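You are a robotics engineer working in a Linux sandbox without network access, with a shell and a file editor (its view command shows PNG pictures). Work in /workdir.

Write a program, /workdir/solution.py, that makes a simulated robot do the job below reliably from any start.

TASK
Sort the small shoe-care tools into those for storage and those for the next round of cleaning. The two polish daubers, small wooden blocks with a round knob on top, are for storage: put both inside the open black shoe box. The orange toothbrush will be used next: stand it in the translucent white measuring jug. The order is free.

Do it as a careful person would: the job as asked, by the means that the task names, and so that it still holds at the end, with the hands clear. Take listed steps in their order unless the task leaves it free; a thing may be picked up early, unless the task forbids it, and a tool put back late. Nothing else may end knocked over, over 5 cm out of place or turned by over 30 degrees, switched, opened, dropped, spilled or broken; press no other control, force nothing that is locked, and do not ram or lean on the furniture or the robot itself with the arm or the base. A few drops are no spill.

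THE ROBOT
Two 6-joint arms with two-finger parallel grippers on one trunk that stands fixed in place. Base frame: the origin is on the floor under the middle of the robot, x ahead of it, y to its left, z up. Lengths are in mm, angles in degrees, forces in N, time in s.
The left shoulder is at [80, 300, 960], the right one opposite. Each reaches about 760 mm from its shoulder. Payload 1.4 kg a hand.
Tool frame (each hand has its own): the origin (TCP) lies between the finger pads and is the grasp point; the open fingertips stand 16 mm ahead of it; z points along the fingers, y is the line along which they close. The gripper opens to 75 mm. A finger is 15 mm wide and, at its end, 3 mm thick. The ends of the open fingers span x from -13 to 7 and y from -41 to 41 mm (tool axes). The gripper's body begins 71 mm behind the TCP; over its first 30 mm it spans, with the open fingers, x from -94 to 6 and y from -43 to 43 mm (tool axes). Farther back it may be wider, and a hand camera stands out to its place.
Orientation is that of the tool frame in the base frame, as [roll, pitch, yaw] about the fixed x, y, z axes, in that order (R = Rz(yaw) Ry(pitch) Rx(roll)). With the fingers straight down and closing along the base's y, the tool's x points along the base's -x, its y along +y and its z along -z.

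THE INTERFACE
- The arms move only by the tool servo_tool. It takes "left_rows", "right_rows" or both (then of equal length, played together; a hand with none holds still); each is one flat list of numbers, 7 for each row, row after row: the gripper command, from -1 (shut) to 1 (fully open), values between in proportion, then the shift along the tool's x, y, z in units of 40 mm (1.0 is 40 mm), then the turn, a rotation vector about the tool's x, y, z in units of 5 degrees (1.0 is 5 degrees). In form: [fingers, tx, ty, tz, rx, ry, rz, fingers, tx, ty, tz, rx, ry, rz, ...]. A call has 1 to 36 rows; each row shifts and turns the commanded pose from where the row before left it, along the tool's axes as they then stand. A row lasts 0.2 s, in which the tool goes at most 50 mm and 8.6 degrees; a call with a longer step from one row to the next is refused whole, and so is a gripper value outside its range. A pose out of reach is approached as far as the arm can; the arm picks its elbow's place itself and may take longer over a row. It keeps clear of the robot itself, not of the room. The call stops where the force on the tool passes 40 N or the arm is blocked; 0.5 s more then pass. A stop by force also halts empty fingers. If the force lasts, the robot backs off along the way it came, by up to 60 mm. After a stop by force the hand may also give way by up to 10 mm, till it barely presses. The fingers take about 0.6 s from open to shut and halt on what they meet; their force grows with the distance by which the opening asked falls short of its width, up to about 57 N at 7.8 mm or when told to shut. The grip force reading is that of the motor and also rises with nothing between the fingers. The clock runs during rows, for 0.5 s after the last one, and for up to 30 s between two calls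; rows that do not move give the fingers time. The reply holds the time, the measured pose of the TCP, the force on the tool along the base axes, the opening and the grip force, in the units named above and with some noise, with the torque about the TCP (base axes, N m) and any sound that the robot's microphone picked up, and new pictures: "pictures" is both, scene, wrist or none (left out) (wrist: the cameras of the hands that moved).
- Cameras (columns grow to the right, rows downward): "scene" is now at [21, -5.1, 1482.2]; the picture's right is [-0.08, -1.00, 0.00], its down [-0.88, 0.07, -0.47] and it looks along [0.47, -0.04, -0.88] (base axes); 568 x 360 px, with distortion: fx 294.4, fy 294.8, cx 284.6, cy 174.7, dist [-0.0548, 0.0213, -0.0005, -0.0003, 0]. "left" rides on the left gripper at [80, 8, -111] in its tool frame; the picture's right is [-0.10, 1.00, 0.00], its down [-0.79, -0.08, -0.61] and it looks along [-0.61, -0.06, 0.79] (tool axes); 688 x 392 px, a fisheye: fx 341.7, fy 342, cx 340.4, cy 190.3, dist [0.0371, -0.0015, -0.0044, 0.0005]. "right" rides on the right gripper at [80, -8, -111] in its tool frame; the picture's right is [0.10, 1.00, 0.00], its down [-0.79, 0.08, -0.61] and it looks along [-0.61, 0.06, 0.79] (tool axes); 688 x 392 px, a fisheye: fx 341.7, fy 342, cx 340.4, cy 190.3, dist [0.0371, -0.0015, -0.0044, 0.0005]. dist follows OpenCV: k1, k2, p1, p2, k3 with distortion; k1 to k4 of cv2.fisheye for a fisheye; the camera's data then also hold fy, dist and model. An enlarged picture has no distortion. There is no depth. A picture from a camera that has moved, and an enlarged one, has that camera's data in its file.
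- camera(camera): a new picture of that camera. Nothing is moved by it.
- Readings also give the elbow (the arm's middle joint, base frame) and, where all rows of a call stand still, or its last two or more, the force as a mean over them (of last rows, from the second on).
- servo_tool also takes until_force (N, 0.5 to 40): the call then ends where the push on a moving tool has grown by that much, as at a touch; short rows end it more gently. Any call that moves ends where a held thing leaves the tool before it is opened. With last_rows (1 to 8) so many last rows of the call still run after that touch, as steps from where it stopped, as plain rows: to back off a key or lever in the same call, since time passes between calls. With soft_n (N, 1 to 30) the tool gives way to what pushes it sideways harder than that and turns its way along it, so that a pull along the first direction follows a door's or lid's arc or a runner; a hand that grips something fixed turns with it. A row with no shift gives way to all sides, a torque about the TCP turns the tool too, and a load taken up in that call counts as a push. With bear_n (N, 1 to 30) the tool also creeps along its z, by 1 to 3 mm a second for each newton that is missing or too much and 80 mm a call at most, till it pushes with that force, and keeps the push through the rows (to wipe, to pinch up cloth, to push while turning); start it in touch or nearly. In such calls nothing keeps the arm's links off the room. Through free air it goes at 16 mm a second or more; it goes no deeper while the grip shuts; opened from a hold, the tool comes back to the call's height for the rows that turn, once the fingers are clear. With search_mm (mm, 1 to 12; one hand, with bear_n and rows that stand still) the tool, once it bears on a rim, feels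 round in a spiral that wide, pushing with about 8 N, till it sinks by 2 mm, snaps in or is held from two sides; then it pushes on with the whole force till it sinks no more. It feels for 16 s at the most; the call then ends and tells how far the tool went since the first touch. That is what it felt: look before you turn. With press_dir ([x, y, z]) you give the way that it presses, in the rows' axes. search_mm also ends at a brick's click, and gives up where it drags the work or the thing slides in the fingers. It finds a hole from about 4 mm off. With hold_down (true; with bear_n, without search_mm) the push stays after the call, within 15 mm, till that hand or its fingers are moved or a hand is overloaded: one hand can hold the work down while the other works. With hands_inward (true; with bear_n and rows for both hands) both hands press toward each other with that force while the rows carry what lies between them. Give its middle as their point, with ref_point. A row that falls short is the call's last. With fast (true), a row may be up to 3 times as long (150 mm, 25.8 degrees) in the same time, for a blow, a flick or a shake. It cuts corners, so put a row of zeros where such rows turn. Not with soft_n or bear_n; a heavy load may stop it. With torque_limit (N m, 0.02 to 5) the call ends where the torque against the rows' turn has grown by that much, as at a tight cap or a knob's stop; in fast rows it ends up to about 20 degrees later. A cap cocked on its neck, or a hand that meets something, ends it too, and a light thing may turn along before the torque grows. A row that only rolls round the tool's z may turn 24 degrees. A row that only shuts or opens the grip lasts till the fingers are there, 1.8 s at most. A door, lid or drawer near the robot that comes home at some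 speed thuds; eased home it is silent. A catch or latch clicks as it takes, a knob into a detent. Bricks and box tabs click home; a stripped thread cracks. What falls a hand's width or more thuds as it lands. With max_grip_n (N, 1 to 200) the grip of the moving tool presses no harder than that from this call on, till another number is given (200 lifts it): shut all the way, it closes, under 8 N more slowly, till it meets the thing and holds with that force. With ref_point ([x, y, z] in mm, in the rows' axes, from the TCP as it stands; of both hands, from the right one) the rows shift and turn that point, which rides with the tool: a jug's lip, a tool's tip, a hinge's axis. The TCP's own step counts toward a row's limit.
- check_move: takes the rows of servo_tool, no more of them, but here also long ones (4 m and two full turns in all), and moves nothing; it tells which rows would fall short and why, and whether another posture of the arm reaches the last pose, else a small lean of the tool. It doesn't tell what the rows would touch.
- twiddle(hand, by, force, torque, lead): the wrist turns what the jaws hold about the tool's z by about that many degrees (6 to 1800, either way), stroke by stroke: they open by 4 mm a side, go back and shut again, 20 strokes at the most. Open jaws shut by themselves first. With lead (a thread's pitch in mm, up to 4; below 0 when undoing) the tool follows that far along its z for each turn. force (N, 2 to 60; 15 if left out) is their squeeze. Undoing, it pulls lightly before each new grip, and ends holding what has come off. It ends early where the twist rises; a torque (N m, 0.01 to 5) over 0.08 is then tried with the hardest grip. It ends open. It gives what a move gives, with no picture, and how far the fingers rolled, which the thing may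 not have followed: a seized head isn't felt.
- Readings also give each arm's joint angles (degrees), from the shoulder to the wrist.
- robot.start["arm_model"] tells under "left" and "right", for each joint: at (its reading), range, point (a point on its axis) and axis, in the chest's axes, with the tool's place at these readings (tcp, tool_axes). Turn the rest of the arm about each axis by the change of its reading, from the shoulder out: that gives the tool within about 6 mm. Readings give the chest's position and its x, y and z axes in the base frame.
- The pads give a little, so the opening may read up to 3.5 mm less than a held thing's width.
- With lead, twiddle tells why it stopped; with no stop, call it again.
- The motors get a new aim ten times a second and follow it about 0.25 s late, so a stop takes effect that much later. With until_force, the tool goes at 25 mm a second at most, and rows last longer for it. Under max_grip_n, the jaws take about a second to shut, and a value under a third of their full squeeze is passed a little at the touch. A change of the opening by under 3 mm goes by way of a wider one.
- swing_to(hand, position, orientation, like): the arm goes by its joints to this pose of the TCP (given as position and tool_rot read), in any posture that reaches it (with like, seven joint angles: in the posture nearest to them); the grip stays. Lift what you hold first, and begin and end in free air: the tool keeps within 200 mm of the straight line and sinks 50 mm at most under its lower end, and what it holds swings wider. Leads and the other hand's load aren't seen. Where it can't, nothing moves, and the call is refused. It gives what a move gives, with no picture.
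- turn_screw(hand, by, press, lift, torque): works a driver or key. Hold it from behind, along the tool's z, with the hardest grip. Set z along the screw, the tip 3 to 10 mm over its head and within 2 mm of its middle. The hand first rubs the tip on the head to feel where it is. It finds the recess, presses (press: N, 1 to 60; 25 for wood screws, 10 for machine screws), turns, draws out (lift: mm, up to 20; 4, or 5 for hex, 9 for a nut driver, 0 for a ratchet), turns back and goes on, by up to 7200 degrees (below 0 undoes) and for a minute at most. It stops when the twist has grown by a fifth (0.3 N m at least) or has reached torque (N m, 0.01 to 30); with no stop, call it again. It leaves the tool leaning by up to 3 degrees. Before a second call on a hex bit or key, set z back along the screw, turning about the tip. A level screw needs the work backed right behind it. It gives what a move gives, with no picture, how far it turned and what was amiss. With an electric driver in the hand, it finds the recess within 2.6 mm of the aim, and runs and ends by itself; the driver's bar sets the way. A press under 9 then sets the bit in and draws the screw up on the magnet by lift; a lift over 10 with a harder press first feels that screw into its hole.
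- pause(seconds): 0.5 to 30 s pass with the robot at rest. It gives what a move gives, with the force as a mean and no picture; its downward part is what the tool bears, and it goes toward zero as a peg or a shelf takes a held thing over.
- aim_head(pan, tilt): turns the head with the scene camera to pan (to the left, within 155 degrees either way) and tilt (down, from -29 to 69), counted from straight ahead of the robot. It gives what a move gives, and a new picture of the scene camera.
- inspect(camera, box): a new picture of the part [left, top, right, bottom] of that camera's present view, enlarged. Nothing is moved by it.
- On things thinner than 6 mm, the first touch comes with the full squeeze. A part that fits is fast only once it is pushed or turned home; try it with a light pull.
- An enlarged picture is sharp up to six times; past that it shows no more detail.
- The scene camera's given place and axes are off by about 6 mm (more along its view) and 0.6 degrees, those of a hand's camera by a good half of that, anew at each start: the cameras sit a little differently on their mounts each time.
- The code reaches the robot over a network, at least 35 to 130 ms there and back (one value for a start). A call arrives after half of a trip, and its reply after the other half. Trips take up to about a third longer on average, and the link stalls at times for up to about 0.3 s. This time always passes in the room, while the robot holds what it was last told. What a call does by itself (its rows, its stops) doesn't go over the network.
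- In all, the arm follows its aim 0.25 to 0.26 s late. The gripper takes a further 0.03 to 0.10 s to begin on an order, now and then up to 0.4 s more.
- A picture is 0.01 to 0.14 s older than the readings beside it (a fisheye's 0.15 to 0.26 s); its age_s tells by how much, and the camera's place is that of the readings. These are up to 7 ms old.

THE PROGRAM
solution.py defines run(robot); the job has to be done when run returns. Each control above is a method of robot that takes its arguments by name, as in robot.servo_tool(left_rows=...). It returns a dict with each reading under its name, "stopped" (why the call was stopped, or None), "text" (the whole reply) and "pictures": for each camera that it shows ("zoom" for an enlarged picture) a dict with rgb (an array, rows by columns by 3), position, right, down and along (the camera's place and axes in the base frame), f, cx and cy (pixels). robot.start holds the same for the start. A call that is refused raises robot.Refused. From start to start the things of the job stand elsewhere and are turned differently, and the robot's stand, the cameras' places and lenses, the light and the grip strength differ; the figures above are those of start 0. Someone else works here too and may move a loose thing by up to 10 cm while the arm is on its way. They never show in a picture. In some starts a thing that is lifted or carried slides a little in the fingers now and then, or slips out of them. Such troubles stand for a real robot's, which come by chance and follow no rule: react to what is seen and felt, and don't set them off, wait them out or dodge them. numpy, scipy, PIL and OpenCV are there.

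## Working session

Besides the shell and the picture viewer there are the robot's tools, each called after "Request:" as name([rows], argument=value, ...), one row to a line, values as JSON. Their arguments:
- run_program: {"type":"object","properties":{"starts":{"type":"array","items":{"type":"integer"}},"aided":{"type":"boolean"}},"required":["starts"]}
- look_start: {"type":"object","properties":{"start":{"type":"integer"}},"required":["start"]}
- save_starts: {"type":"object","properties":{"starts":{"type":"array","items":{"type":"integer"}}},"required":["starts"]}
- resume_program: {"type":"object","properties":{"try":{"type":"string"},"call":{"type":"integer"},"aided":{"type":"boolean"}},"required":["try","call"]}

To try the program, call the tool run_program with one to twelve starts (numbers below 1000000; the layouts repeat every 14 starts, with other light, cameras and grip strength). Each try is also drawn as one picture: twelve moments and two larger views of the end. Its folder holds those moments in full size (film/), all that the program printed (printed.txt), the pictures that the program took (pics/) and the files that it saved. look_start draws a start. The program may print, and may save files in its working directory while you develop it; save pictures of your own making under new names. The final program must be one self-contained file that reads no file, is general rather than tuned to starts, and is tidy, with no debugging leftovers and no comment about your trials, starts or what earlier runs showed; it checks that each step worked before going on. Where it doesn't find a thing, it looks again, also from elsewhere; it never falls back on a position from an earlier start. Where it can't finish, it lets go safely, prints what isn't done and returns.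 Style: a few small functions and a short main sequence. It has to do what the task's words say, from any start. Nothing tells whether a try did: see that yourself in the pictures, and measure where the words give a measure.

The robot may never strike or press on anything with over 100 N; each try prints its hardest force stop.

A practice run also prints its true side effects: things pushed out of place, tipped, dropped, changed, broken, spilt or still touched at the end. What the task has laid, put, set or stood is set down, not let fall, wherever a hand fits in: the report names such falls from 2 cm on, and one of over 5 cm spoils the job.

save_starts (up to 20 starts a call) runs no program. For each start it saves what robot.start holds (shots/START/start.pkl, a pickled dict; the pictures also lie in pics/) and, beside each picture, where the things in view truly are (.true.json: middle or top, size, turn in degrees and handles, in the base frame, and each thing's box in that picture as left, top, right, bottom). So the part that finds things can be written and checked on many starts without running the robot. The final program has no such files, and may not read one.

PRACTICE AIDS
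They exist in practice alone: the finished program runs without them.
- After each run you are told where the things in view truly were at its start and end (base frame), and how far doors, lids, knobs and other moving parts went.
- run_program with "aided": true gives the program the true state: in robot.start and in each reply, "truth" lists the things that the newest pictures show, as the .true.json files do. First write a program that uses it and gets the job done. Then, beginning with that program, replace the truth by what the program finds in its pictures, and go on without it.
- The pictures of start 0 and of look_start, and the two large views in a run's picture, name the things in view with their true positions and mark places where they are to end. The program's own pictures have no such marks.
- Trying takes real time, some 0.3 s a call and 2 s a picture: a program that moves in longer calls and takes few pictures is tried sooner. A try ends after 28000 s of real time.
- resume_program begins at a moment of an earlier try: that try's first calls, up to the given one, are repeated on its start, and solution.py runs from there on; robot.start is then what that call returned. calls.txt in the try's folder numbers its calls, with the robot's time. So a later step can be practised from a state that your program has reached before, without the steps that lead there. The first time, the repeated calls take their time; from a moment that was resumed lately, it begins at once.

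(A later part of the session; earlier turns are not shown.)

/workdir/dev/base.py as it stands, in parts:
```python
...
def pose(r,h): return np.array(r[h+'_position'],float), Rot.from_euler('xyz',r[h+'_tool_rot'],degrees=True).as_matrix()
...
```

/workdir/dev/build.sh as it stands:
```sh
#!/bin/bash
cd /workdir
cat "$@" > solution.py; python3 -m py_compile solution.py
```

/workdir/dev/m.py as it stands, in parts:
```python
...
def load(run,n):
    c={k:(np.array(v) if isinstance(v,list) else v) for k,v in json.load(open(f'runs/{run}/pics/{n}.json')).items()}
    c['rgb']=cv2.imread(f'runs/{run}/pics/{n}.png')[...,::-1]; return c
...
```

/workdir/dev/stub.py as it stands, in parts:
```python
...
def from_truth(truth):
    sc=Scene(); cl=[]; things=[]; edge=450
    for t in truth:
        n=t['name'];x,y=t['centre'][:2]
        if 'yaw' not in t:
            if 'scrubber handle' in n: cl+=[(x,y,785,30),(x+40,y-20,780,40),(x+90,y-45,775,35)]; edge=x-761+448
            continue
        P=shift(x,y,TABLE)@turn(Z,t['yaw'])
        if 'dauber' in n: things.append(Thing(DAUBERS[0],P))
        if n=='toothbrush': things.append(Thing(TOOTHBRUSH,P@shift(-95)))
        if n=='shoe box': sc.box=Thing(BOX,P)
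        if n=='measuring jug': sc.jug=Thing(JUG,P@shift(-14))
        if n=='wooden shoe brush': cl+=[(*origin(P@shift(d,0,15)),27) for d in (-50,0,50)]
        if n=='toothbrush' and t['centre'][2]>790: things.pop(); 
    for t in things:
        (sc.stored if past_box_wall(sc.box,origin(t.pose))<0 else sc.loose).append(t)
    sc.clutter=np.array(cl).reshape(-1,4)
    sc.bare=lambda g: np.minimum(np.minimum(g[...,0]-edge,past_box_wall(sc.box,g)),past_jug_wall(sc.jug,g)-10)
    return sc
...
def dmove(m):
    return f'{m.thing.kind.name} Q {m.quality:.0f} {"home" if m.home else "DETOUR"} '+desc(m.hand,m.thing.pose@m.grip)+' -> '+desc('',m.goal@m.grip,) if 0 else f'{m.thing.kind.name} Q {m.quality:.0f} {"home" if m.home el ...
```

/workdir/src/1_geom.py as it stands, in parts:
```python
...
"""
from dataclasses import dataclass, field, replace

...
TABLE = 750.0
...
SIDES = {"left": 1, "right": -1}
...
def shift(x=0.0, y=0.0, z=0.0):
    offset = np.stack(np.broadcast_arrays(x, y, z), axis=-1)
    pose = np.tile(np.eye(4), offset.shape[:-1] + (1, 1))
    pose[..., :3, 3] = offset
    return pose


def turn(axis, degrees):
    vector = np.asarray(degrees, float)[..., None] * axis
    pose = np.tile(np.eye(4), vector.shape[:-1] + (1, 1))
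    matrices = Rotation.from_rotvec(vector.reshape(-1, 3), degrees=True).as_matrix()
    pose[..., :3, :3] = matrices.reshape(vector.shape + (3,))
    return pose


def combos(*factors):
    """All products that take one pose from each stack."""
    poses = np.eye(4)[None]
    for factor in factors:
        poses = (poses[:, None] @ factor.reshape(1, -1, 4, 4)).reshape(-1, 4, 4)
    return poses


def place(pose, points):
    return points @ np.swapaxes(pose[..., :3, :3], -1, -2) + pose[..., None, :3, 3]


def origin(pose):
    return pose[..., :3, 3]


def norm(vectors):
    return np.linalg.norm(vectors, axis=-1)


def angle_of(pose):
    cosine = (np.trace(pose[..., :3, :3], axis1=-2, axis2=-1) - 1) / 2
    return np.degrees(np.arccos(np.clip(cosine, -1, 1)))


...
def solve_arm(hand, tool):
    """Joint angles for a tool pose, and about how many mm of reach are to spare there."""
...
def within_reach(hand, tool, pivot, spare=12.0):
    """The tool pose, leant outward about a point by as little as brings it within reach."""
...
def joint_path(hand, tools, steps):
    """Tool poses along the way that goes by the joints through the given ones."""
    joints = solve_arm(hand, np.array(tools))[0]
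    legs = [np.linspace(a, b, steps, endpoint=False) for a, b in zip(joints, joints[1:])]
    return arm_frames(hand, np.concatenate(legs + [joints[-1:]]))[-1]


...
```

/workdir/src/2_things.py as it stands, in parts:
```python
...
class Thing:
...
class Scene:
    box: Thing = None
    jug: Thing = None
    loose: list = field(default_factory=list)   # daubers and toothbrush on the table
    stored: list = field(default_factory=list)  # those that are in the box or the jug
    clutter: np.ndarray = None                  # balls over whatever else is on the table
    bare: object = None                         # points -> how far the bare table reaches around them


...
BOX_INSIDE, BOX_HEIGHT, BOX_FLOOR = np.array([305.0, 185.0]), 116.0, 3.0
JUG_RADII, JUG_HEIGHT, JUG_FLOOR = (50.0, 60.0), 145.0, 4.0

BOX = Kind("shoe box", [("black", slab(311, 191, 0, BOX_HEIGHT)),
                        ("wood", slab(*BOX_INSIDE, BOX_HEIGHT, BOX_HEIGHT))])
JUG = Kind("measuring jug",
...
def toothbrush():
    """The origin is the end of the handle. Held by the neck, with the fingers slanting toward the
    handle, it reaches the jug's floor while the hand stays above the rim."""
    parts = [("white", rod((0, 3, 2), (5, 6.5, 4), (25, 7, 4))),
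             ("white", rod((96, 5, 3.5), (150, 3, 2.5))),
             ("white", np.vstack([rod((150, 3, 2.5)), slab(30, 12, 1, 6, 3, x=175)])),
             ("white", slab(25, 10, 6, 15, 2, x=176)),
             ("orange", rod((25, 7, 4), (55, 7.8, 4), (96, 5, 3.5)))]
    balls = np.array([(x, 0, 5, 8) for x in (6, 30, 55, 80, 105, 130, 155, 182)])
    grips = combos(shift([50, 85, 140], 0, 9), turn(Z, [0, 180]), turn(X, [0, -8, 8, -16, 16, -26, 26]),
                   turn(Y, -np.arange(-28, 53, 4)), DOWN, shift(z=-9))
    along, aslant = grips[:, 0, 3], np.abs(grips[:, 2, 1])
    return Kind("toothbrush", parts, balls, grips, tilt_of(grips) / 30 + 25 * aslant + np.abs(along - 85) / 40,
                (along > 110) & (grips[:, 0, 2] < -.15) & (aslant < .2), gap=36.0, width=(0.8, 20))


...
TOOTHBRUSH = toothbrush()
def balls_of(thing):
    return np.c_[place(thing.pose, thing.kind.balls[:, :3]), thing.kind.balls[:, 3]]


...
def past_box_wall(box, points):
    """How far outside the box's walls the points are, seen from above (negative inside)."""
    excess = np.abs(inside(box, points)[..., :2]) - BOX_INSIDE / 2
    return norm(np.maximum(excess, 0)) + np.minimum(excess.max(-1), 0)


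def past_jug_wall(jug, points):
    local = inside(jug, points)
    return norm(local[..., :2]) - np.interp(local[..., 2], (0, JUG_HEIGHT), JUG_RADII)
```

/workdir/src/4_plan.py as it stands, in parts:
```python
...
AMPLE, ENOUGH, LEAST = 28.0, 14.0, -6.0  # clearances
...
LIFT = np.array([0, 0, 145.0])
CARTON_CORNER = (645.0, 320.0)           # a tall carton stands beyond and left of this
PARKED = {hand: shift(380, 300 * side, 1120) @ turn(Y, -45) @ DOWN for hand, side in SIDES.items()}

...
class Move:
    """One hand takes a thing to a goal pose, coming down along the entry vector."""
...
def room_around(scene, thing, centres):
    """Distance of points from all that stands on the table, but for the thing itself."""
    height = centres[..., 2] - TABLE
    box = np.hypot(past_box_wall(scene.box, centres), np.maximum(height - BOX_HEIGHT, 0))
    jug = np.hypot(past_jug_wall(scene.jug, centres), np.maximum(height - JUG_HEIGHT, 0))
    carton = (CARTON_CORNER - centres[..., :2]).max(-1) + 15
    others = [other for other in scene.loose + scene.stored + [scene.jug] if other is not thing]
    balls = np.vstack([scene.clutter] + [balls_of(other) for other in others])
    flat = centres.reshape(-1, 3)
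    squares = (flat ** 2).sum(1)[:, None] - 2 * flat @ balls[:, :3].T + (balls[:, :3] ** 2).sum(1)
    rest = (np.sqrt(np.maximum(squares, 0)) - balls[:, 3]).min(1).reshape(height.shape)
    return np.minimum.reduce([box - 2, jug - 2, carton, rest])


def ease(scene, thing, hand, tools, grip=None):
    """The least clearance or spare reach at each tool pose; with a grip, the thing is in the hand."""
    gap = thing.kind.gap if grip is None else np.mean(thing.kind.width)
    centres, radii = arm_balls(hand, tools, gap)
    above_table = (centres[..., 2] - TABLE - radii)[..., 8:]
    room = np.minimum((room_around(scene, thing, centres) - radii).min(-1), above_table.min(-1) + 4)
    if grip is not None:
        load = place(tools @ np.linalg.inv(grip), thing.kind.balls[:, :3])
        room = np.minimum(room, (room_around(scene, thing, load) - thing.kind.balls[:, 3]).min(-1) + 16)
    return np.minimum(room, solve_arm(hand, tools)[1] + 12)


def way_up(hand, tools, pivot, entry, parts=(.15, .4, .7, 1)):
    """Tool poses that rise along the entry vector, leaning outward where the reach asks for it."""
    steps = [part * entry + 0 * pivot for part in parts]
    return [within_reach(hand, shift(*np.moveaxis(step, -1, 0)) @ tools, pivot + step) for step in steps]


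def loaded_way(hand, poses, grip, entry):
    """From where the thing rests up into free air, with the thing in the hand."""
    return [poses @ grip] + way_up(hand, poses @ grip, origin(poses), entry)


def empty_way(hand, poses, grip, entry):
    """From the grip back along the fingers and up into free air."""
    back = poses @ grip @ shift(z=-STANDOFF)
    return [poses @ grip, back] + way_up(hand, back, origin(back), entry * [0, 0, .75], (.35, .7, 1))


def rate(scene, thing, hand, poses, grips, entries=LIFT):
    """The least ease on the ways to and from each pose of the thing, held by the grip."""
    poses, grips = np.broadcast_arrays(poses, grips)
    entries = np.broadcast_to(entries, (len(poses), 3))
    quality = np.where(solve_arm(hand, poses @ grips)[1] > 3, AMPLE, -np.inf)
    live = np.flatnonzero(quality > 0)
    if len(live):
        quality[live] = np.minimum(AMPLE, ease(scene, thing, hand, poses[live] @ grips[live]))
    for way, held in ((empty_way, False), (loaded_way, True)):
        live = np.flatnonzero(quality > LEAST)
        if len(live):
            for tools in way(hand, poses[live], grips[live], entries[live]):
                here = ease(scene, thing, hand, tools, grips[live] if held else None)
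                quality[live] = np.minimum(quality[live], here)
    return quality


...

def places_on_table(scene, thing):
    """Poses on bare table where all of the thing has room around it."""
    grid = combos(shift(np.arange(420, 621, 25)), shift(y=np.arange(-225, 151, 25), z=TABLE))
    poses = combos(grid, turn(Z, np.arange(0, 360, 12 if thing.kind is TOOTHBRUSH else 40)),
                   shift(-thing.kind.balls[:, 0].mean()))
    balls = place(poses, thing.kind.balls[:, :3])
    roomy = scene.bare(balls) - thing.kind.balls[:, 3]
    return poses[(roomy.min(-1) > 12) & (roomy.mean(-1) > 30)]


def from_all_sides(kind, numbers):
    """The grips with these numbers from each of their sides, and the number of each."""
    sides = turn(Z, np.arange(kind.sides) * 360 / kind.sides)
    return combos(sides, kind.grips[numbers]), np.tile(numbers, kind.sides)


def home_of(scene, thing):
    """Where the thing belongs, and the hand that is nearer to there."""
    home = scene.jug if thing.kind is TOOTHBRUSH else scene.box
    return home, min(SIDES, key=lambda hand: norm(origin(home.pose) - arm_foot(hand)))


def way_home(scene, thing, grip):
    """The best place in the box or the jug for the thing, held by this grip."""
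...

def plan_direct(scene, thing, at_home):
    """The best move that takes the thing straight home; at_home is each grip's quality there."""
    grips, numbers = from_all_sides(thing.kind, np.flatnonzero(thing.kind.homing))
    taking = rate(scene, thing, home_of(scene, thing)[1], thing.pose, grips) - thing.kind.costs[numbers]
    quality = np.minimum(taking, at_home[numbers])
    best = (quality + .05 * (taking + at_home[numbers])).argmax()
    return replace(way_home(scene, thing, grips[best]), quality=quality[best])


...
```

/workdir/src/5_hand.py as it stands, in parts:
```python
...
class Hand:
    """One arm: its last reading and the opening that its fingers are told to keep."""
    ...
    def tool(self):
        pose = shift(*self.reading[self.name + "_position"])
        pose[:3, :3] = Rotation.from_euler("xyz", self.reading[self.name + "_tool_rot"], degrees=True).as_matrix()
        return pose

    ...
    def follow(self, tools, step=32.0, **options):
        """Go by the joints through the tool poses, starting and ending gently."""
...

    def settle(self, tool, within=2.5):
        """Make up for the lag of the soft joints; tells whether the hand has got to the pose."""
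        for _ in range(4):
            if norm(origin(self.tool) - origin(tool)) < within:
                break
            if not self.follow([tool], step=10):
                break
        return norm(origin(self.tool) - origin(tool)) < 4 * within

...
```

```bash
cd /workdir && python3 - <<'EOF'
import re
s=open('src/4_plan.py').read()
s=s.replace('''def ease(scene, thing, hand, tools, grip=None):
    """The least clearance or spare reach at each tool pose; with a grip, the thing is in the hand."""
''','''def clearance(scene, thing, hand, tools, grip=None):
    """The arm's least clearance at each tool pose; with a grip, the thing is in the hand."""
''')
s=s.replace('''    return np.minimum(room, solve_arm(hand, tools)[1] + 12)
''','''    return room


def ease(scene, thing, hand, tools, grip=None):
    """Clearance or spare reach, whichever is shorter."""
    return np.minimum(clearance(scene, thing, hand, tools, grip), solve_arm(hand, tools)[1] + 12)
''')
s=s.replace('''def rate(scene,''','''def way_across(scene, thing, hand, start, end, grip=None):
    """Tool poses through free air, arched as little as clears what stands between start and end."""
    level = joint_path(hand, [start, end], 12)[1:-1]
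    arch = np.sin(np.linspace(0, np.pi, 13)[1:-1]) ** .5

    def merit(rise):
        way = within_reach(hand, shift(z=rise * arch) @ level, origin(shift(z=rise * arch) @ level))
        room = min(clearance(scene, thing, hand, way, grip).min(), 50)
        return room - rise / 20 + 5 * min(solve_arm(hand, way)[1].min(), 0), [*way, end]

    return max(map(merit, range(0, 161, 20)), key=lambda rated: rated[0])[1]


def rate(scene,''')
i=s.index('def plan_direct')
s=s[:i]+'''def rate_at_home(scene, thing):
    """For each of the thing's grips, how well it can be set down where it belongs."""
    return np.array([way_home(scene, thing, grip).quality if homing else -np.inf
                     for grip, homing in zip(thing.kind.grips, thing.kind.homing)])


def plan_direct(scene, thing, at_home):
    """The best move that takes the thing straight home."""
    grips, numbers = from_all_sides(thing.kind, np.flatnonzero(thing.kind.homing))
    taking = rate(scene, thing, home_of(scene, thing)[1], thing.pose, grips) - thing.kind.costs[numbers]
    quality = np.minimum(taking, at_home[numbers])
    best = (quality + .05 * (taking + at_home[numbers])).argmax()
    return replace(way_home(scene, thing, grips[best]), quality=quality[best])


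def spread(values, count, margin):
    """The numbers of the best value and of others, spread evenly over those that come near it."""
    order = np.argsort(-values)[:(values > max(values.max() - margin, LEAST)).sum()]
    return order[np.unique(np.linspace(0, len(order) - 1, min(count, len(order))).astype(int))]


def effort(kind, poses, goals):
    """A measure of how far a thing has to be shifted and turned."""
    turning = angle_of(np.linalg.inv(poses) @ goals) / 90 if kind.sides <= 2 else 0
    middle = shift(kind.balls[:, 0].mean())
    return norm(origin(goals @ middle) - origin(poses @ middle)) / 150 + turning


def prospects(scene, thing, poses, at_home):
    """How well the thing could be taken home from each pose, if need be by way of another."""
    kind, hand = thing.kind, home_of(scene, thing)[1]
    grips, numbers = from_all_sides(kind, spread(at_home, 5 if kind.sides > 1 else 15, 14))
    worth = np.full(len(poses), -np.inf)
    for i in range(0, len(grips), 1 if len(grips) < 20 else 17):
        taking = rate(scene, thing, hand, poses, grips[i]) - kind.costs[numbers[i]]
        worth = np.maximum(worth, np.minimum(taking, at_home[numbers[i]]))
    good = spread(worth, 40, 8)
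    onward = worth[good] - 6 - 6 * effort(kind, poses[:, None], poses[good])
    return np.maximum(worth, onward.max(1, initial=-np.inf))


def plan_detours(scene, thing, at_home):
    """Moves to places on the table from which the thing is easier to take home than now."""
    kind = thing.kind
    poses = np.concatenate([thing.pose[None], places_on_table(scene, thing)])
    worth = prospects(scene, thing, poses, at_home)
    better = np.flatnonzero(worth > max(worth[0] + 3, LEAST))
    if not len(better):
        return []
    better = better[spread(worth[better], 250, 20)]
    poses, worth = poses[better], worth[better]
    grips, numbers = from_all_sides(kind, np.arange(len(kind.grips)))
    moves = []
    for hand in SIDES:
        taking = rate(scene, thing, hand, thing.pose, grips) - kind.costs[numbers]
        for i in spread(taking, 24, 10):
            putting = np.minimum(worth, rate(scene, thing, hand, poses, grips[i]) - kind.costs[numbers[i]])
            quality = np.minimum(putting, taking[i]) + .1 * (putting + taking[i] - 2 * AMPLE)
            quality -= effort(kind, thing.pose, poses)
            moves.append(Move(quality.max(), hand, thing, grips[i], poses[quality.argmax()], LIFT))
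    return moves


def plan_move(scene):
    """The next move: straight home where that leaves enough room, the farthest dauber first;
    else the best of those and of the moves to a better place on the table."""
    things = sorted(scene.loose, key=lambda thing: (thing.kind is TOOTHBRUSH, -thing.pose[0, 3]))
    at_home, moves = {}, []
    for thing in things:
        at_home[thing] = rate_at_home(scene, thing)
        moves.append(plan_direct(scene, thing, at_home[thing]))
        if moves[-1].quality >= ENOUGH:
            return moves[-1]
    for thing in things:
        moves += plan_detours(scene, thing, at_home[thing])
    return max((move for move in moves if move.quality > LEAST), key=lambda move: move.quality, default=None)


'''
open('src/4_plan.py','w').write(s)
EOF
cat > dev/tp.py <<'EOF'
import sys,json,time,os
os.environ['OMP_NUM_THREADS']='1';os.environ['OPENBLAS_NUM_THREADS']='1'
exec(''.join(open(f'src/{n}').read() for n in ('1_geom.py','2_things.py','4_plan.py'))+open('dev/stub.py').read())
def scn(s):
    sc=from_truth(json.load(open(f'shots/{s%14}/pics/000_scene.true.json'))['things'])
    if s>=14:
        rng=np.random.default_rng(s)
        for _ in range(200):
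            th=sc.loose[rng.integers(3)]; a=rng.uniform(0,6.3); d=rng.uniform(30,100)
            m=shift(th.kind.balls[:,0].mean())
            P=shift(d*np.cos(a),d*np.sin(a))@th.pose@m@turn(Z,rng.uniform(-30,30))@np.linalg.inv(m)
            b=place(P,th.kind.balls[:,:3])
            if (room_around(sc,th,b)-th.kind.balls[:,3]).min()>15 and sc.bare(origin(P@m))>15 and b[:,0].mean()<720: th.pose=P; break
    return sc
def sim(s):
    sc=scn(s)
    for k in range(9):
        if not sc.loose: break
        t0=time.time(); m=plan_move(sc)
        if not m: print(s,'NONE',[(t.kind.name,origin(t.pose)) for t in sc.loose],flush=True); break
        th=m.thing
        a=loaded_way(m.hand,th.pose,m.grip,LIFT)[-1]; b=loaded_way(m.hand,m.goal,m.grip,m.entry)[-1]
        w=np.array(way_across(sc,th,m.hand,a,b,m.grip)); p=joint_path(m.hand,[a,*w],4)
        print(s,f't{time.time()-t0:.1f}',dmove(m),f'| room {clearance(sc,th,m.hand,p,m.grip).min():.0f} sp {solve_arm(m.hand,p)[1].min():.0f} top {p[:,2,3].max()-max(a[2,3],b[2,3]):.0f} xmin {p[:,0,3].min():.0f}',flush=True)
        sc.loose.remove(th)
        (sc.stored if m.home else sc.loose).append(Thing(th.kind,m.goal))
if __name__=='__main__':
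    for s in map(int,sys.argv[1:]): sim(s)
EOF
(python3 dev/tp.py 0 1 2 3 4 5 6 > /tmp/a.txt & python3 dev/tp.py 7 8 9 10 11 12 13 > /tmp/b.txt; wait; cat /tmp/a.txt /tmp/b.txt)
```

```text
0 t3.7 dauber Q 27 home left p[463.   5. 810.] tilt 15 az -83 yz 0 sp 41 ->  p[578. 242. 813.] tilt 15 az 11 yz 0 sp 24 | room 41 sp 12 top 18 xmin 458
0 t5.8 dauber Q 19 DETOUR right p[687.  21. 808.] tilt 60 az 15 yz 0 sp 14 ->  p[546. -25. 808.] tilt 60 az -18 yz 0 sp 101 | room 79 sp 18 top 0 xmin 546
0 t1.5 dauber Q 26 home left p[541. -22. 809.] tilt 27 az -36 yz 0 sp 20 ->  p[597. 174. 812.] tilt 27 az -70 yz 0 sp 14 | room 57 sp 13 top 16 xmin 534
0 t3.3 toothbrush Q 16 DETOUR right p[ 479. -121.  768.] tilt 9 az 92 yz 8 sp 47 ->  p[480.  16. 768.] tilt 9 az -9 yz 8 sp 29 | room 68 sp 12 top 0 xmin 466
0 t2.1 toothbrush Q 19 home right p[510. -72. 768.] tilt 16 az 108 yz 0 sp 36 ->  p[ 570. -285.  895.] tilt 55 az 7 yz 0 sp 157 | room 48 sp 13 top 2 xmin 510
1 t2.8 dauber Q 25 home left p[625. 120. 808.] tilt 45 az 31 yz 0 sp 29 ->  p[545. 468. 811.] tilt 45 az 68 yz 0 sp 106 | room 26 sp 13 top 100 xmin 545
1 t2.8 dauber Q 27 home left p[478. 119. 811.] tilt 6 az -111 yz 0 sp 70 ->  p[501. 376. 814.] tilt 6 az -10 yz 0 sp 60 | room 45 sp 13 top 39 xmin 475
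1 t1.9 toothbrush Q 15 home right p[477. -26. 765.] tilt 48 az 6 yz 0 sp 160 ->  p[ 561. -226.  893.] tilt 16 az 74 yz -0 sp 32 | room 52 sp 12 top 4 xmin 477
2 t2.8 dauber Q 27 home left p[502.  75. 810.] tilt 15 az -104 yz 0 sp 35 ->  p[559. 237. 813.] tilt 15 az -25 yz 0 sp 42 | room 55 sp 13 top 18 xmin 497
2 t3.3 toothbrush Q 15 home right p[537. -81. 765.] tilt 48 az -18 yz 0 sp 119 ->  p[ 538. -269.  893.] tilt 16 az 81 yz -0 sp 44 | room 64 sp 16 top 12 xmin 506
2 t2.7 dauber Q 19 DETOUR right p[706.  -9. 808.] tilt 60 az 22 yz 0 sp 13 ->  p[595.  26. 808.] tilt 60 az 72 yz 0 sp 51 | room 95 sp 18 top 0 xmin 595
2 t1.2 dauber Q 23 home left p[591.  27. 809.] tilt 30 az -24 yz 0 sp 14 ->  p[574. 308. 812.] tilt 30 az -4 yz 0 sp 96 | room 28 sp 12 top 158 xmin 574
3 t1.7 dauber Q 16 home left p[664. 122. 808.] tilt 54 az 31 yz 0 sp 18 ->  p[640. 261. 811.] tilt 54 az -10 yz 0 sp 122 | room 26 sp 15 top 0 xmin 640
3 t1.8 dauber Q 24 home left p[559. 121. 809.] tilt 24 az -77 yz 0 sp 28 ->  p[539. 258. 812.] tilt 24 az 86 yz 0 sp 41 | room 53 sp 21 top 13 xmin 510
3 t4.1 toothbrush Q 13 DETOUR right p[601. -20. 767.] tilt 32 az 28 yz 16 sp 21 ->  p[462.  34. 767.] tilt 32 az -33 yz 16 sp 27 | room 104 sp 16 top 0 xmin 462
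3 t2.3 toothbrush Q 19 home right p[494. -19. 767.] tilt 21 az 99 yz 8 sp 40 ->  p[ 490. -251.  896.] tilt 51 az -59 yz 3 sp 95 | room 56 sp 13 top 11 xmin 494
4 t2.8 dauber Q 21 home left p[633. 169. 809.] tilt 27 az -22 yz 0 sp 11 ->  p[475. 371. 812.] tilt 27 az 77 yz 0 sp 120 | room 48 sp 15 top 135 xmin 475
4 t2.7 dauber Q 27 home left p[477.  83. 812.] tilt 0 az -144 yz 0 sp 16 ->  p[471. 292. 815.] tilt 0 az 86 yz 0 sp 92 | room 57 sp 12 top 17 xmin 439
4 t2.2 toothbrush Q 25 home right p[427.  -7. 767.] tilt 24 az -27 yz 0 sp 39 ->  p[ 460. -253.  896.] tilt 47 az 28 yz 0 sp 119 | room 66 sp 39 top 13 xmin 427
5 t3.2 dauber Q 26 home left p[529.  20. 809.] tilt 24 az -0 yz 0 sp 31 ->  p[513. 234. 812.] tilt 24 az -0 yz 0 sp 125 | room 64 sp 14 top 21 xmin 513
5 t5.6 dauber Q 8 home left p[697.  72. 808.] tilt 66 az 22 yz 0 sp 13 ->  p[698. 256. 811.] tilt 66 az 24 yz 0 sp 77 | room 51 sp 18 top 19 xmin 691
5 t3.4 toothbrush Q 6 DETOUR right p[469. -37. 768.] tilt 18 az -20 yz -8 sp 53 ->  p[539. -83. 768.] tilt 18 az 22 yz -8 sp 43 | room 48 sp 15 top 0 xmin 469
5 t2.8 toothbrush Q 7 DETOUR left p[542. -76. 766.] tilt 40 az -97 yz 26 sp 15 ->  p[574.  -0. 766.] tilt 40 az -1 yz 26 sp 36 | room 48 sp 14 top 0 xmin 541
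5 t3.0 toothbrush Q 18 DETOUR left p[502.  55. 767.] tilt 33 az -23 yz 8 sp 122 ->  p[527. -20. 767.] tilt 33 az -23 yz 8 sp 59 | room 41 sp 27 top 22 xmin 502
5 t2.0 toothbrush Q 22 home right p[529. -20. 767.] tilt 20 az -36 yz 0 sp 26 ->  p[ 564. -203.  896.] tilt 51 az 5 yz 0 sp 160 | room 39 sp 16 top 3 xmin 528
6 t4.0 dauber Q 27 home left p[447.  30. 810.] tilt 12 az -117 yz 0 sp 55 ->  p[540. 201. 813.] tilt 12 az 14 yz 0 sp 42 | room 56 sp 16 top 18 xmin 442
6 t7.1 toothbrush Q 16 DETOUR right p[548. -87. 768.] tilt 18 az 7 yz 8 sp 42 ->  p[466.   9. 768.] tilt 18 az -46 yz 8 sp 16 | room 49 sp 16 top 0 xmin 465
6 t3.9 toothbrush Q 19 home right p[485. -47. 768.] tilt 16 az 108 yz 0 sp 53 ->  p[ 512. -256.  895.] tilt 55 az 48 yz 0 sp 117 | room 49 sp 17 top 6 xmin 485
6 t3.3 dauber Q 12 DETOUR right p[651.  27. 808.] tilt 57 az 63 yz 0 sp 9 ->  p[596. -50. 808.] tilt 57 az 2 yz 0 sp 108 | room 59 sp 23 top 0 xmin 596
6 t1.7 dauber Q 23 home left p[594. -49. 808.] tilt 45 az -22 yz 0 sp 32 ->  p[565. 128. 811.] tilt 45 az -88 yz 0 sp 36 | room 60 sp 12 top 19 xmin 559
7 t2.2 dauber Q 17 home left p[623. -46. 808.] tilt 45 az -30 yz 0 sp 12 ->  p[610. 141. 811.] tilt 45 az -81 yz 0 sp 11 | room 57 sp 14 top 24 xmin 601
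7 t3.1 toothbrush Q 20 home right p[ 539. -133.  767.] tilt 21 az 86 yz 8 sp 48 ->  p[ 572. -372.  896.] tilt 51 az 34 yz 3 sp 112 | room 48 sp 15 top 4 xmin 539
7 t1.6 dauber Q 1 DETOUR right p[684.  46. 808.] tilt 66 az 54 yz 0 sp 7 ->  p[597.  26. 808.] tilt 66 az 32 yz 0 sp 109 | room 52 sp 14 top 2 xmin 597
7 t1.7 dauber Q 22 DETOUR right p[595.  25. 808.] tilt 51 az 50 yz 0 sp 60 ->  p[545.  -0. 808.] tilt 51 az 90 yz 0 sp 41 | room 65 sp 18 top 0 xmin 542
7 t1.1 dauber Q 25 home left p[540.   1. 809.] tilt 24 az -6 yz 0 sp 14 ->  p[585. 241. 812.] tilt 24 az -6 yz 0 sp 56 | room 50 sp 12 top 18 xmin 532
8 t3.0 dauber Q 14 home left p[663.  31. 808.] tilt 45 az -11 yz 0 sp 9 ->  p[510. 162. 811.] tilt 45 az -79 yz 0 sp 114 | room 62 sp 15 top 22 xmin 510
8 t2.8 dauber Q 18 home left p[643. -36. 808.] tilt 48 az -30 yz 0 sp 11 ->  p[533. 360. 811.] tilt 48 az 68 yz 0 sp 108 | room 41 sp 19 top 23 xmin 533
8 t4.0 toothbrush Q 20 DETOUR right p[ 501. -107.  768.] tilt 12 az 26 yz 0 sp 59 ->  p[ 550. -158.  768.] tilt 12 az 120 yz 0 sp 22 | room 64 sp 13 top 0 xmin 501
8 t2.4 toothbrush Q 25 home right p[ 520. -106.  767.] tilt 24 az -60 yz 0 sp 36 ->  p[ 512. -348.  896.] tilt 47 az -13 yz 0 sp 144 | room 51 sp 17 top 4 xmin 519
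9 t2.9 dauber Q 21 home left p[646.   7. 808.] tilt 54 az 12 yz 0 sp 12 ->  p[554. 213. 811.] tilt 54 az -76 yz 0 sp 84 | room 31 sp 15 top 101 xmin 554
9 t2.7 dauber Q 25 home left p[568.  -8. 808.] tilt 36 az -31 yz 0 sp 42 ->  p[507. 404. 811.] tilt 36 az 104 yz 0 sp 44 | room 52 sp 13 top 47 xmin 498
9 t2.2 toothbrush Q 24 home right p[517. -30. 767.] tilt 24 az 89 yz 0 sp 14 ->  p[ 526. -301.  896.] tilt 47 az -38 yz 0 sp 141 | room 47 sp 14 top 2 xmin 517
10 t4.3 dauber Q 21 home left p[578. 124. 808.] tilt 42 az 48 yz 0 sp 27 ->  p[560. 267. 811.] tilt 42 az -78 yz 0 sp 52 | room 28 sp 11 top 117 xmin 536
10 t5.7 toothbrush Q 23 DETOUR left p[545.  41. 766.] tilt 40 az -1 yz 0 sp 93 ->  p[ 491. -112.  766.] tilt 40 az -72 yz 0 sp 46 | room 49 sp 12 top 56 xmin 491
10 t3.3 toothbrush Q 25 home right p[ 511. -173.  767.] tilt 24 az 108 yz 0 sp 43 ->  p[630. -80. 896.] tilt 47 az 3 yz 0 sp 44 | room 66 sp 12 top 26 xmin 510
10 t2.9 dauber Q 8 home left p[703. 138. 808.] tilt 66 az 31 yz 0 sp 19 ->  p[561. 442. 811.] tilt 66 az 72 yz 0 sp 72 | room -3 sp 23 top 0 xmin 561
11 t2.3 dauber Q 21 home left p[649. -25. 808.] tilt 54 az -13 yz 0 sp 25 ->  p[578. 367. 811.] tilt 54 az 73 yz 0 sp 67 | room 30 sp 14 top 100 xmin 578
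11 t2.3 dauber Q 24 home left p[562.  12. 809.] tilt 30 az 1 yz 0 sp 21 ->  p[527. 194. 812.] tilt 30 az 73 yz 0 sp 49 | room 54 sp 17 top 12 xmin 521
11 t1.9 toothbrush Q 15 home right p[ 578. -114.  765.] tilt 48 az 14 yz 0 sp 134 ->  p[ 579. -319.  893.] tilt 16 az 57 yz -0 sp 13 | room 58 sp 9 top 7 xmin 549
12 t2.7 dauber Q 19 home left p[614.  49. 809.] tilt 33 az -13 yz 0 sp 15 ->  p[590. 306. 812.] tilt 33 az 4 yz 0 sp 93 | room 15 sp 21 top 0 xmin 590
12 t3.5 toothbrush Q 15 home right p[660. -53. 765.] tilt 48 az 7 yz 0 sp 32 ->  p[ 541. -308.  893.] tilt 16 az -74 yz -0 sp 49 | room 58 sp 13 top 8 xmin 519
12 t3.1 dauber Q 18 DETOUR left p[686.  73. 808.] tilt 60 az 10 yz 0 sp 33 ->  p[571.  51. 808.] tilt 60 az 42 yz 0 sp 21 | room 85 sp 15 top -0 xmin 565
12 t1.4 dauber Q 20 home left p[566.  52. 809.] tilt 27 az -30 yz 0 sp 35 ->  p[590. 232. 812.] tilt 27 az -14 yz 0 sp 63 | room 54 sp 12 top 18 xmin 561
13 t2.9 dauber Q 25 home left p[647.  49. 808.] tilt 45 az -11 yz 0 sp 31 ->  p[602. 264. 811.] tilt 45 az 13 yz 0 sp 123 | room 34 sp 27 top 1 xmin 602
13 t2.9 dauber Q 27 home left p[507.   2. 810.] tilt 18 az -53 yz 0 sp 21 ->  p[503. 269. 813.] tilt 18 az -89 yz 0 sp 80 | room 59 sp 17 top 16 xmin 499
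13 t2.2 toothbrush Q 15 home right p[ 458. -155.  765.] tilt 48 az 0 yz 0 sp 107 ->  p[ 474. -410.  893.] tilt 16 az -84 yz -0 sp 46 | room 55 sp 21 top 8 xmin 456
```

```bash
cd /workdir && python3 - <<'EOF'
s=open('src/2_things.py').read()
s=s.replace('''    clutter: np.ndarray = None                  # balls over whatever else is on the table
    bare: object = None                         # points -> how far the bare table reaches around them
''','''    edge: float = None                          # x of the table's near edge
    clutter: np.ndarray = None                  # map of the distance to whatever else is on the table
''')
s=s.replace('''JUG_RADII, JUG_HEIGHT, JUG_FLOOR = (50.0, 60.0), 145.0, 4.0
''','''JUG_RADII, JUG_HEIGHT, JUG_FLOOR = (50.0, 60.0), 145.0, 4.0
CLUTTER_HEIGHT = 60.0
MAP_CORNER, MAP_CELL, MAP_SHAPE = np.array([320.0, -480.0]), 4.0, (130, 220)
''')
s=s.replace("shift([50, 85, 140], 0, 9), turn(Z, [0, 180]), turn(X, [0, -8, 8, -16, 16, -26, 26])","shift([20, 50, 85, 140], 0, 9), turn(Z, [0, 180]), turn(X, [0, -8, 8, -16, 16])")
s+='''def past_clutter(scene, points):
    cells = np.clip((points[..., :2] - MAP_CORNER) / MAP_CELL + .5, 0, np.subtract(MAP_SHAPE, 1)).astype(int)
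    return scene.clutter[cells[..., 0], cells[..., 1]]


'''
s=s.replace('''JUG_HEIGHT), JUG_RADII)


''','''JUG_HEIGHT), JUG_RADII)


''')
open('src/2_things.py','w').write(s)
s=open('src/4_plan.py').read()
s=s.replace('''    carton = (''','''    clutter = np.hypot(past_clutter(scene, centres), np.maximum(height - CLUTTER_HEIGHT, 0))
    carton = (''')
s=s.replace("np.vstack([scene.clutter] + [balls_of(other) for other in others])","np.vstack([balls_of(other) for other in others])")
s=s.replace("[box - 2, jug - 2, carton, rest]","[box - 2, jug - 2, clutter, carton, rest]")
i=s.index('def places_on_table'); j=s.index('def from_all_sides')
s=s[:i]+'''def places_on_table(scene, thing):
    """Poses with room all around the thing and its middle well on the table."""
    kind, centres = thing.kind, thing.kind.balls[:, :3]
    grid = combos(shift(np.arange(scene.edge + 30, 621, 20)), shift(y=np.arange(-220, 161, 20), z=TABLE))
    poses = combos(grid, turn(Z, np.arange(0, 360, 10 if kind is TOOTHBRUSH else 60)), shift(-centres[:, 0].mean()))
    points = place(poses, centres)
    outside = (past_box_wall(scene.box, points) > 0) & (past_jug_wall(scene.jug, points) > 0)
    roomy = room_around(scene, thing, points) - kind.balls[:, 3] > (12 if kind is TOOTHBRUSH else 30)
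    return poses[(outside & roomy & (points[..., 0] > scene.edge - 25)).all(-1)]


'''+s[j:]
i=s.index('def way_across'); j=s.index('def rate(')
s=s[:i]+'''def way_across(scene, thing, hand, start, end, grip=None):
    """Tool poses through free air, bent up and toward the robot as little as clears what is between."""
    level = joint_path(hand, [start, end], 12)[1:-1]
    arch = np.sin(np.linspace(0, np.pi, 13)[1:-1]) ** .5
    ways = []
    for pull, rise in itertools.product((0, 25, 50), (0, 20, 40, 70, 100, 140)):
        bent = shift(-pull * arch, 0, rise * arch) @ level
        way = within_reach(hand, bent, origin(bent))
        room = min(clearance(scene, thing, hand, way, grip).min(), 45)
        ways.append((room + 5 * min(solve_arm(hand, way)[1].min(), 0) - pull / 5 - rise / 8, [*way, end]))
    return max(ways, key=lambda rated: rated[0])[1]


'''+s[j:]
s=s.replace("quality -= effort(kind, thing.pose, poses)","quality -= effort(kind, thing.pose, poses) / 2 + 2")
s=s.replace("+ .1 * (putting + taking[i] - 2 * AMPLE)","+ .1 * (putting + taking[i] - 2 * ENOUGH)")
open('src/4_plan.py','w').write(s)
s=open('src/1_geom.py').read()
s=s.replace("from dataclasses","import itertools\nfrom dataclasses")
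open('src/1_geom.py','w').write(s)
s=open('dev/stub.py').read()
i=s.index("    sc.clutter=np.array"); j=s.index("    return sc")
s=s[:i]+'''    G=np.stack(np.indices(MAP_SHAPE),-1)*MAP_CELL+MAP_CORNER
    sc.clutter=np.maximum(np.min([norm(G-c[:2])-c[3] for c in np.array(cl+[(0,0,0,0)])],0),0); sc.edge=edge
'''+s[j:]
open('dev/stub.py','w').write(s)
s=open('dev/tp.py').read()
s=s.replace("sc.bare(origin(P@m))>15","origin(P@m)[0]>sc.edge+15 and past_box_wall(sc.box,origin(P@m))>0")
open('dev/tp.py','w').write(s)
EOF
(python3 dev/tp.py 0 1 2 3 4 5 6 > /tmp/a.txt & python3 dev/tp.py 7 8 9 10 11 12 13 > /tmp/b.txt; wait; cat /tmp/a.txt /tmp/b.txt | grep -E "DETOUR|NONE|Q -?[0-9] |room -?1?[0-9] |top 1..")
```

```text
0 t3.6 dauber Q 27 home left p[463.   5. 810.] tilt 15 az -83 yz 0 sp 41 ->  p[578. 242. 813.] tilt 15 az 11 yz 0 sp 24 | room 41 sp 12 top 18 xmin 458
0 t6.5 toothbrush Q 25 DETOUR right p[555. -78. 767.] tilt 20 az 29 yz 0 sp 32 ->  p[456. -62. 767.] tilt 20 az 120 yz 0 sp 68 | room 54 sp 19 top -0 xmin 456
0 t3.4 toothbrush Q 25 home right p[453. -56. 767.] tilt 24 az -60 yz 0 sp 50 ->  p[ 571. -283.  896.] tilt 47 az 22 yz 0 sp 137 | room 50 sp 12 top 14 xmin 452
0 t2.7 dauber Q 21 DETOUR right p[687.  22. 808.] tilt 60 az 27 yz 0 sp 18 ->  p[519. -20. 808.] tilt 60 az -6 yz 0 sp 122 | room 81 sp 22 top 0 xmin 519
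0 t1.6 dauber Q 26 home left p[514. -20. 809.] tilt 27 az 0 yz 0 sp 30 ->  p[596. 173. 812.] tilt 27 az -64 yz 0 sp 20 | room 55 sp 12 top 14 xmin 509
2 t2.7 dauber Q 27 home left p[502.  75. 810.] tilt 15 az -104 yz 0 sp 35 ->  p[559. 237. 813.] tilt 15 az -25 yz 0 sp 42 | room 55 sp 13 top 18 xmin 497
2 t2.8 dauber Q 20 DETOUR right p[706.  -9. 808.] tilt 60 az 22 yz 0 sp 13 ->  p[578.  41. 808.] tilt 60 az 72 yz 0 sp 62 | room 85 sp 18 top -0 xmin 578
2 t1.3 dauber Q 23 home left p[574.  40. 809.] tilt 30 az -6 yz 0 sp 30 ->  p[574. 309. 812.] tilt 30 az -16 yz 0 sp 93 | room 25 sp 18 top 17 xmin 538
3 t1.8 dauber Q 24 home left p[559. 121. 809.] tilt 24 az -77 yz 0 sp 28 ->  p[539. 258. 812.] tilt 24 az 86 yz 0 sp 41 | room 53 sp 21 top 13 xmin 510
3 t5.8 toothbrush Q 15 DETOUR right p[536. -18. 767.] tilt 29 az -14 yz -8 sp 28 ->  p[517. -60. 767.] tilt 29 az 115 yz -8 sp 21 | room 73 sp 20 top -0 xmin 515
4 t2.7 dauber Q 21 home left p[633. 169. 809.] tilt 27 az -22 yz 0 sp 11 ->  p[475. 371. 812.] tilt 27 az 77 yz 0 sp 120 | room 46 sp 15 top 15 xmin 475
4 t2.6 dauber Q 27 home left p[477.  83. 812.] tilt 0 az -144 yz 0 sp 16 ->  p[471. 292. 815.] tilt 0 az 86 yz 0 sp 92 | room 57 sp 12 top 17 xmin 439
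5 t3.1 dauber Q 26 home left p[529.  20. 809.] tilt 24 az -0 yz 0 sp 31 ->  p[513. 234. 812.] tilt 24 az -0 yz 0 sp 125 | room 44 sp 16 top 1 xmin 513
5 t5.6 toothbrush Q 13 DETOUR right p[503. -34. 767.] tilt 20 az 6 yz 0 sp 54 ->  p[476. -71. 767.] tilt 20 az 80 yz 0 sp 84 | room 59 sp 17 top 0 xmin 476
5 t5.4 toothbrush Q 25 DETOUR left p[472. -96. 765.] tilt 44 az -100 yz 0 sp 36 ->  p[550. -58. 765.] tilt 44 az -30 yz 0 sp 64 | room 38 sp 13 top 30 xmin 471
5 t2.6 dauber Q 8 home left p[697.  72. 808.] tilt 66 az 22 yz 0 sp 13 ->  p[698. 256. 811.] tilt 66 az 24 yz 0 sp 77 | room 51 sp 18 top 19 xmin 691
6 t3.7 dauber Q 27 home left p[447.  30. 810.] tilt 12 az -117 yz 0 sp 55 ->  p[540. 201. 813.] tilt 12 az 14 yz 0 sp 42 | room 56 sp 16 top 18 xmin 442
6 t7.8 toothbrush Q 21 DETOUR right p[ 598. -103.  767.] tilt 32 az -19 yz 0 sp 31 ->  p[441. -28. 767.] tilt 32 az 130 yz 0 sp 39 | room 44 sp 20 top 4 xmin 439
6 t4.0 toothbrush Q 25 home right p[435. -21. 767.] tilt 24 az -50 yz 0 sp 57 ->  p[ 511. -255.  896.] tilt 47 az 63 yz 0 sp 113 | room 44 sp 12 top 14 xmin 435
6 t3.5 dauber Q 13 DETOUR right p[651.  27. 808.] tilt 57 az 63 yz 0 sp 9 ->  p[549. -20. 808.] tilt 57 az 42 yz 0 sp 146 | room 59 sp 23 top 4 xmin 549
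6 t1.8 dauber Q 26 home left p[545. -18. 809.] tilt 30 az -30 yz 0 sp 32 ->  p[567. 273. 812.] tilt 30 az 74 yz 0 sp 34 | room 53 sp 13 top 12 xmin 539
7 t1.8 dauber Q 2 DETOUR right p[684.  45. 808.] tilt 63 az 48 yz 0 sp 7 ->  p[589.  22. 808.] tilt 63 az 66 yz 0 sp 78 | room 52 sp 13 top 0 xmin 589
7 t2.0 dauber Q 23 DETOUR right p[587.  18. 808.] tilt 42 az 60 yz 0 sp 29 ->  p[527.  -2. 808.] tilt 42 az 60 yz 0 sp 91 | room 70 sp 22 top 0 xmin 527
7 t1.2 dauber Q 26 home left p[525.   4. 809.] tilt 24 az -54 yz 0 sp 30 ->  p[585. 239. 812.] tilt 24 az 6 yz 0 sp 55 | room 46 sp 12 top 18 xmin 520
8 t5.2 toothbrush Q 25 DETOUR right p[ 501. -107.  768.] tilt 12 az 26 yz 0 sp 59 ->  p[ 543. -168.  768.] tilt 12 az 120 yz 0 sp 31 | room 56 sp 21 top 0 xmin 501
10 t4.0 dauber Q 21 home left p[578. 124. 808.] tilt 42 az 48 yz 0 sp 27 ->  p[560. 267. 811.] tilt 42 az -78 yz 0 sp 52 | room 28 sp 14 top 17 xmin 487
10 t6.5 toothbrush Q 24 DETOUR left p[545.  41. 766.] tilt 40 az -1 yz 0 sp 93 ->  p[478. -86. 766.] tilt 40 az -90 yz 0 sp 46 | room 50 sp 14 top 62 xmin 478
10 t3.2 toothbrush Q 25 home right p[ 478. -151.  767.] tilt 24 az 90 yz 0 sp 55 ->  p[630. -80. 896.] tilt 47 az 3 yz 0 sp 44 | room 53 sp 15 top 13 xmin 478
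10 t3.1 dauber Q 9 DETOUR left p[702. 138. 808.] tilt 63 az 31 yz 0 sp 13 ->  p[620.  79. 808.] tilt 63 az -18 yz 0 sp 128 | room 66 sp 15 top 0 xmin 620
10 t1.9 dauber Q 23 home left p[614.  81. 809.] tilt 30 az -12 yz 0 sp 15 ->  p[536. 340. 812.] tilt 30 az 3 yz 0 sp 132 | room 43 sp 20 top 1 xmin 535
11 t2.1 dauber Q 24 home left p[562.  12. 809.] tilt 30 az 1 yz 0 sp 21 ->  p[527. 194. 812.] tilt 30 az 73 yz 0 sp 49 | room 54 sp 17 top 12 xmin 521
12 t2.9 dauber Q 20 DETOUR left p[686.  73. 808.] tilt 60 az 10 yz 0 sp 33 ->  p[579.  61. 808.] tilt 60 az 42 yz 0 sp 23 | room 85 sp 18 top -0 xmin 573
12 t1.3 dauber Q 20 home left p[574.  62. 809.] tilt 27 az -24 yz 0 sp 32 ->  p[590. 232. 812.] tilt 27 az -8 yz 0 sp 64 | room 59 sp 12 top 18 xmin 568
13 t2.3 dauber Q 25 home left p[647.  49. 808.] tilt 45 az -11 yz 0 sp 31 ->  p[602. 264. 811.] tilt 45 az 13 yz 0 sp 123 | room 34 sp 27 top 1 xmin 602
13 t2.6 dauber Q 27 home left p[507.   2. 810.] tilt 18 az -53 yz 0 sp 21 ->  p[503. 269. 813.] tilt 18 az -89 yz 0 sp 80 | room 59 sp 17 top 16 xmin 499
```

```bash
cd /workdir && python3 - <<'EOF'
s=open('src/4_plan.py').read()
s=s.replace('''    good = spread(worth, 40, 8)''','''    worth -= np.maximum(scene.edge + 40 - place(poses, kind.balls[:, :3])[..., 0].min(-1), 0) / 8
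    good = spread(worth, 40, 8)''')
s=s.replace("shift(380, 300 * side, 1120)","shift(370, 380 * side, 1120) @ turn(Z, 14 * side)")
open('src/4_plan.py','w').write(s)
s=open('src/5_hand.py').read()
i=s.index('    def settle')
s=s[:i]+'''    def settle(self, tool, within=3.0):
        """Make up for the lag of the soft joints; tells whether the hand has got to the pose."""
        for _ in range(3):
            miss = origin(tool) - origin(self.tool)
            if norm(miss) < within or not self.follow([shift(*(-.25 * miss)) @ tool], step=10):
                break
        return norm(origin(self.tool) - origin(tool)) < within + 9

    def set_fingers(self, opening):
        self.opening = opening
        self.play(np.array([np.eye(4)] * 2))
        self.play(np.array([np.eye(4)] * 3))

    def touch_down(self):
        """Sink until the hand or its load bears lightly on something; tells how far."""
        start = self.tool
        self.play(np.array([np.eye(4)] * 4), bear_n=2, press_dir=(-start[2, :3]).tolist())
        return start[2, 3] - self.tool[2, 3]


'''
open('src/5_hand.py','w').write(s)
EOF
cat > dev/e4.py <<'EOF'
import pickle
LOG=[]
_play=Hand.play
def play(self,tools,**o):
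    ok=_play(self,tools,**o); r=self.reading; h=self.name
    TR.append(' '.join(map(str,('   ',h[0],r['time_s'],len(tools)-1,'p',origin(self.tool),'err',origin(self.tool)-origin(tools[-1]) if not np.allclose(tools[-1],np.eye(4)) else '','F',r[h+'_ft_force'],'gap',self.gap,r[h+'_grasp_force'],r['stopped'] or '', [l for l in r['text'].split('\n') if 'sound' in l or 'short' in l or 'hear' in l] or '', r['text'][:400] if 'bear_n' in o else ''))))
    open('trace.txt','w').write('\n'.join(TR))
    return ok
TR=[]
def say(*a): TR.append(' '.join(map(str,a))); open('trace.txt','w').write('\n'.join(TR))
Hand.play=play
def zoom_at(robot,cam,P,half):
    d=P-cam['position']; z=d@cam['along']; u=cam['cx']+cam['f']*(d@cam['right'])/z; v=cam['cy']+cam['f']*(d@cam['down'])/z; w=half*cam['f']/z
    return robot.inspect(camera='scene',box=[int(max(u-w,0)),int(max(v-w*.63,0)),int(min(u+w,568)),int(min(v+w*.63,360))])
HANDS={}
def snap(robot,label,hand=None,P=None,half=150,**kw):
    e=dict(label=label,tools={n:(h.tool,h.gap) for n,h in HANDS.items()},**kw)
    if hand is not None:
        r=robot.camera(camera=hand.name); e['wrist']=r['pictures'][hand.name]; e['tool']=hand.tool; e['hand']=hand.name; e['gap']=hand.gap; e['truth']=r.get('truth')
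    if P is not None:
        r=zoom_at(robot,CAM[0],P,half); e['zoom']=r['pictures']['zoom']; e['truth']=r.get('truth')
    for t in e['truth']:
        old=KNOWN.get(t['name'])
        if old and norm(np.subtract(old['centre'],t['centre']))>4: say('  CHANGED at',label,t['name'],old['centre'],'->',t['centre'],t.get('tilt'),old.get('yaw'),t.get('yaw'))
        KNOWN[t['name']]=t
    e['all']=list(KNOWN.values())
    LOG.append(e); pickle.dump(LOG,open('log.pkl','wb')); return e
CAM=[];KNOWN={}
MID=np.array([590,60,800.])
def run(robot):
    hands={n:Hand(robot,n) for n in SIDES}; HANDS.update(hands)
    for h in hands.values():
        h.follow(way_up(h.name,h.tool,origin(h.tool),110*Z)+[PARKED[h.name]])
    r=robot.aim_head(pan=0,tilt=52); CAM.append(r['pictures']['scene'])
    for t in r['truth']: KNOWN[t['name']]=t
    for k in range(9):
        e=snap(robot,'overview',None,MID,560)
        sc=from_truth(e['all'])
        if k==0 or not sc.loose:
            for t in sc.loose+[sc.box,sc.jug]:
                snap(robot,'close',None,origin(t.pose@shift(95 if t.kind is TOOTHBRUSH else 0,0,40)),300 if t.kind is BOX else 190,kind=t.kind.name,pose=t.pose)
        if not sc.loose: print('done',k); break
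        m=plan_move(sc)
        if not m: print('no plan'); break
        say(dmove(m)); th=m.thing
        h=hands[m.hand]; brush=th.kind is TOOTHBRUSH
        kw=dict(kind=th.kind.name,pose=th.pose,grip=m.grip,goal=m.goal)
        way=empty_way(m.hand,th.pose,m.grip,LIFT)
        h.opening=th.kind.gap
        h.follow(way_across(sc,th,m.hand,h.tool,way[-1])); h.settle(way[-1],8)
        h.follow(way[-2:0:-1],step=20); h.settle(way[1],4)
        e=snap(robot,'hover',h,MID,560,**kw)
        now=min([t for t in from_truth(e['all']).loose if t.kind is th.kind],key=lambda t:norm(origin(t.pose)-origin(th.pose)),default=th)
        if norm(origin(now.pose)-origin(th.pose))>5:
            say('MOVED',origin(now.pose)); h.follow(way[2:]+way_across(sc,th,m.hand,way[-1],PARKED[m.hand])); continue
        if brush:
            t=shift(z=12)@way[0]; h.follow([t],step=10); h.settle(t)
            say('sank',h.touch_down(),'below nominal',way[0][2,3]-h.tool[2,3])
        else:
            t=shift(z=2)@way[0]; h.follow([t],step=10); h.settle(t)
        snap(robot,'at',h,**kw)
        h.set_fingers(0)
        def inhand(e):
            exp=place(h.tool@np.linalg.inv(m.grip),np.array([[95,0,8] if brush else [0,0,40.]]))[0]
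            t=min([t for t in e['all'] if t['name'][-5:]==th.kind.name[-5:] and 'shoe' not in t['name']],key=lambda t:norm(t['centre']-exp))
            say('  in hand',e['label'],t['centre'],'off',t['centre']-exp,'tilt',t.get('tilt'),'gap',h.gap)
        up=loaded_way(m.hand,th.pose,m.grip,LIFT)
        down=loaded_way(m.hand,m.goal,m.grip,m.entry)
        ok=h.gap>.8 and h.follow(up[1:],step=20)
        ok=ok and h.follow(way_across(sc,th,m.hand,h.tool,down[-1],m.grip))
        if ok: h.settle(down[-1],5)
        e=snap(robot,'above' if ok else 'lost',h,origin(h.tool)-80*Z,300,**kw); inhand(e)
        t=shift(z=14)@down[0]
        ok=ok and h.follow(down[-2:1:-1]+[t],step=15)
        if not ok or h.gap<.8:
            say('LOST'); print('LOST'); h.opening=th.kind.gap; h.follow(way_up(h.name,h.tool,origin(h.tool),100*Z)+[PARKED[m.hand]]); continue
        h.settle(t,4)
        say('sank',h.touch_down(),'below nominal',down[0][2,3]-h.tool[2,3])
        e=snap(robot,'down',h,origin(h.tool)-40*Z,220,**kw); inhand(e)
        h.set_fingers(th.kind.gap)
        way=empty_way(m.hand,m.goal,m.grip,m.entry)
        h.follow(way[1:2],step=12)
        h.follow(way[2:]+way_across(sc,th,m.hand,way[-1],PARKED[m.hand]))
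EOF
dev/build.sh src/1_geom.py src/2_things.py src/4_plan.py src/5_hand.py dev/stub.py dev/e4.py
```

```text
(no output)
```

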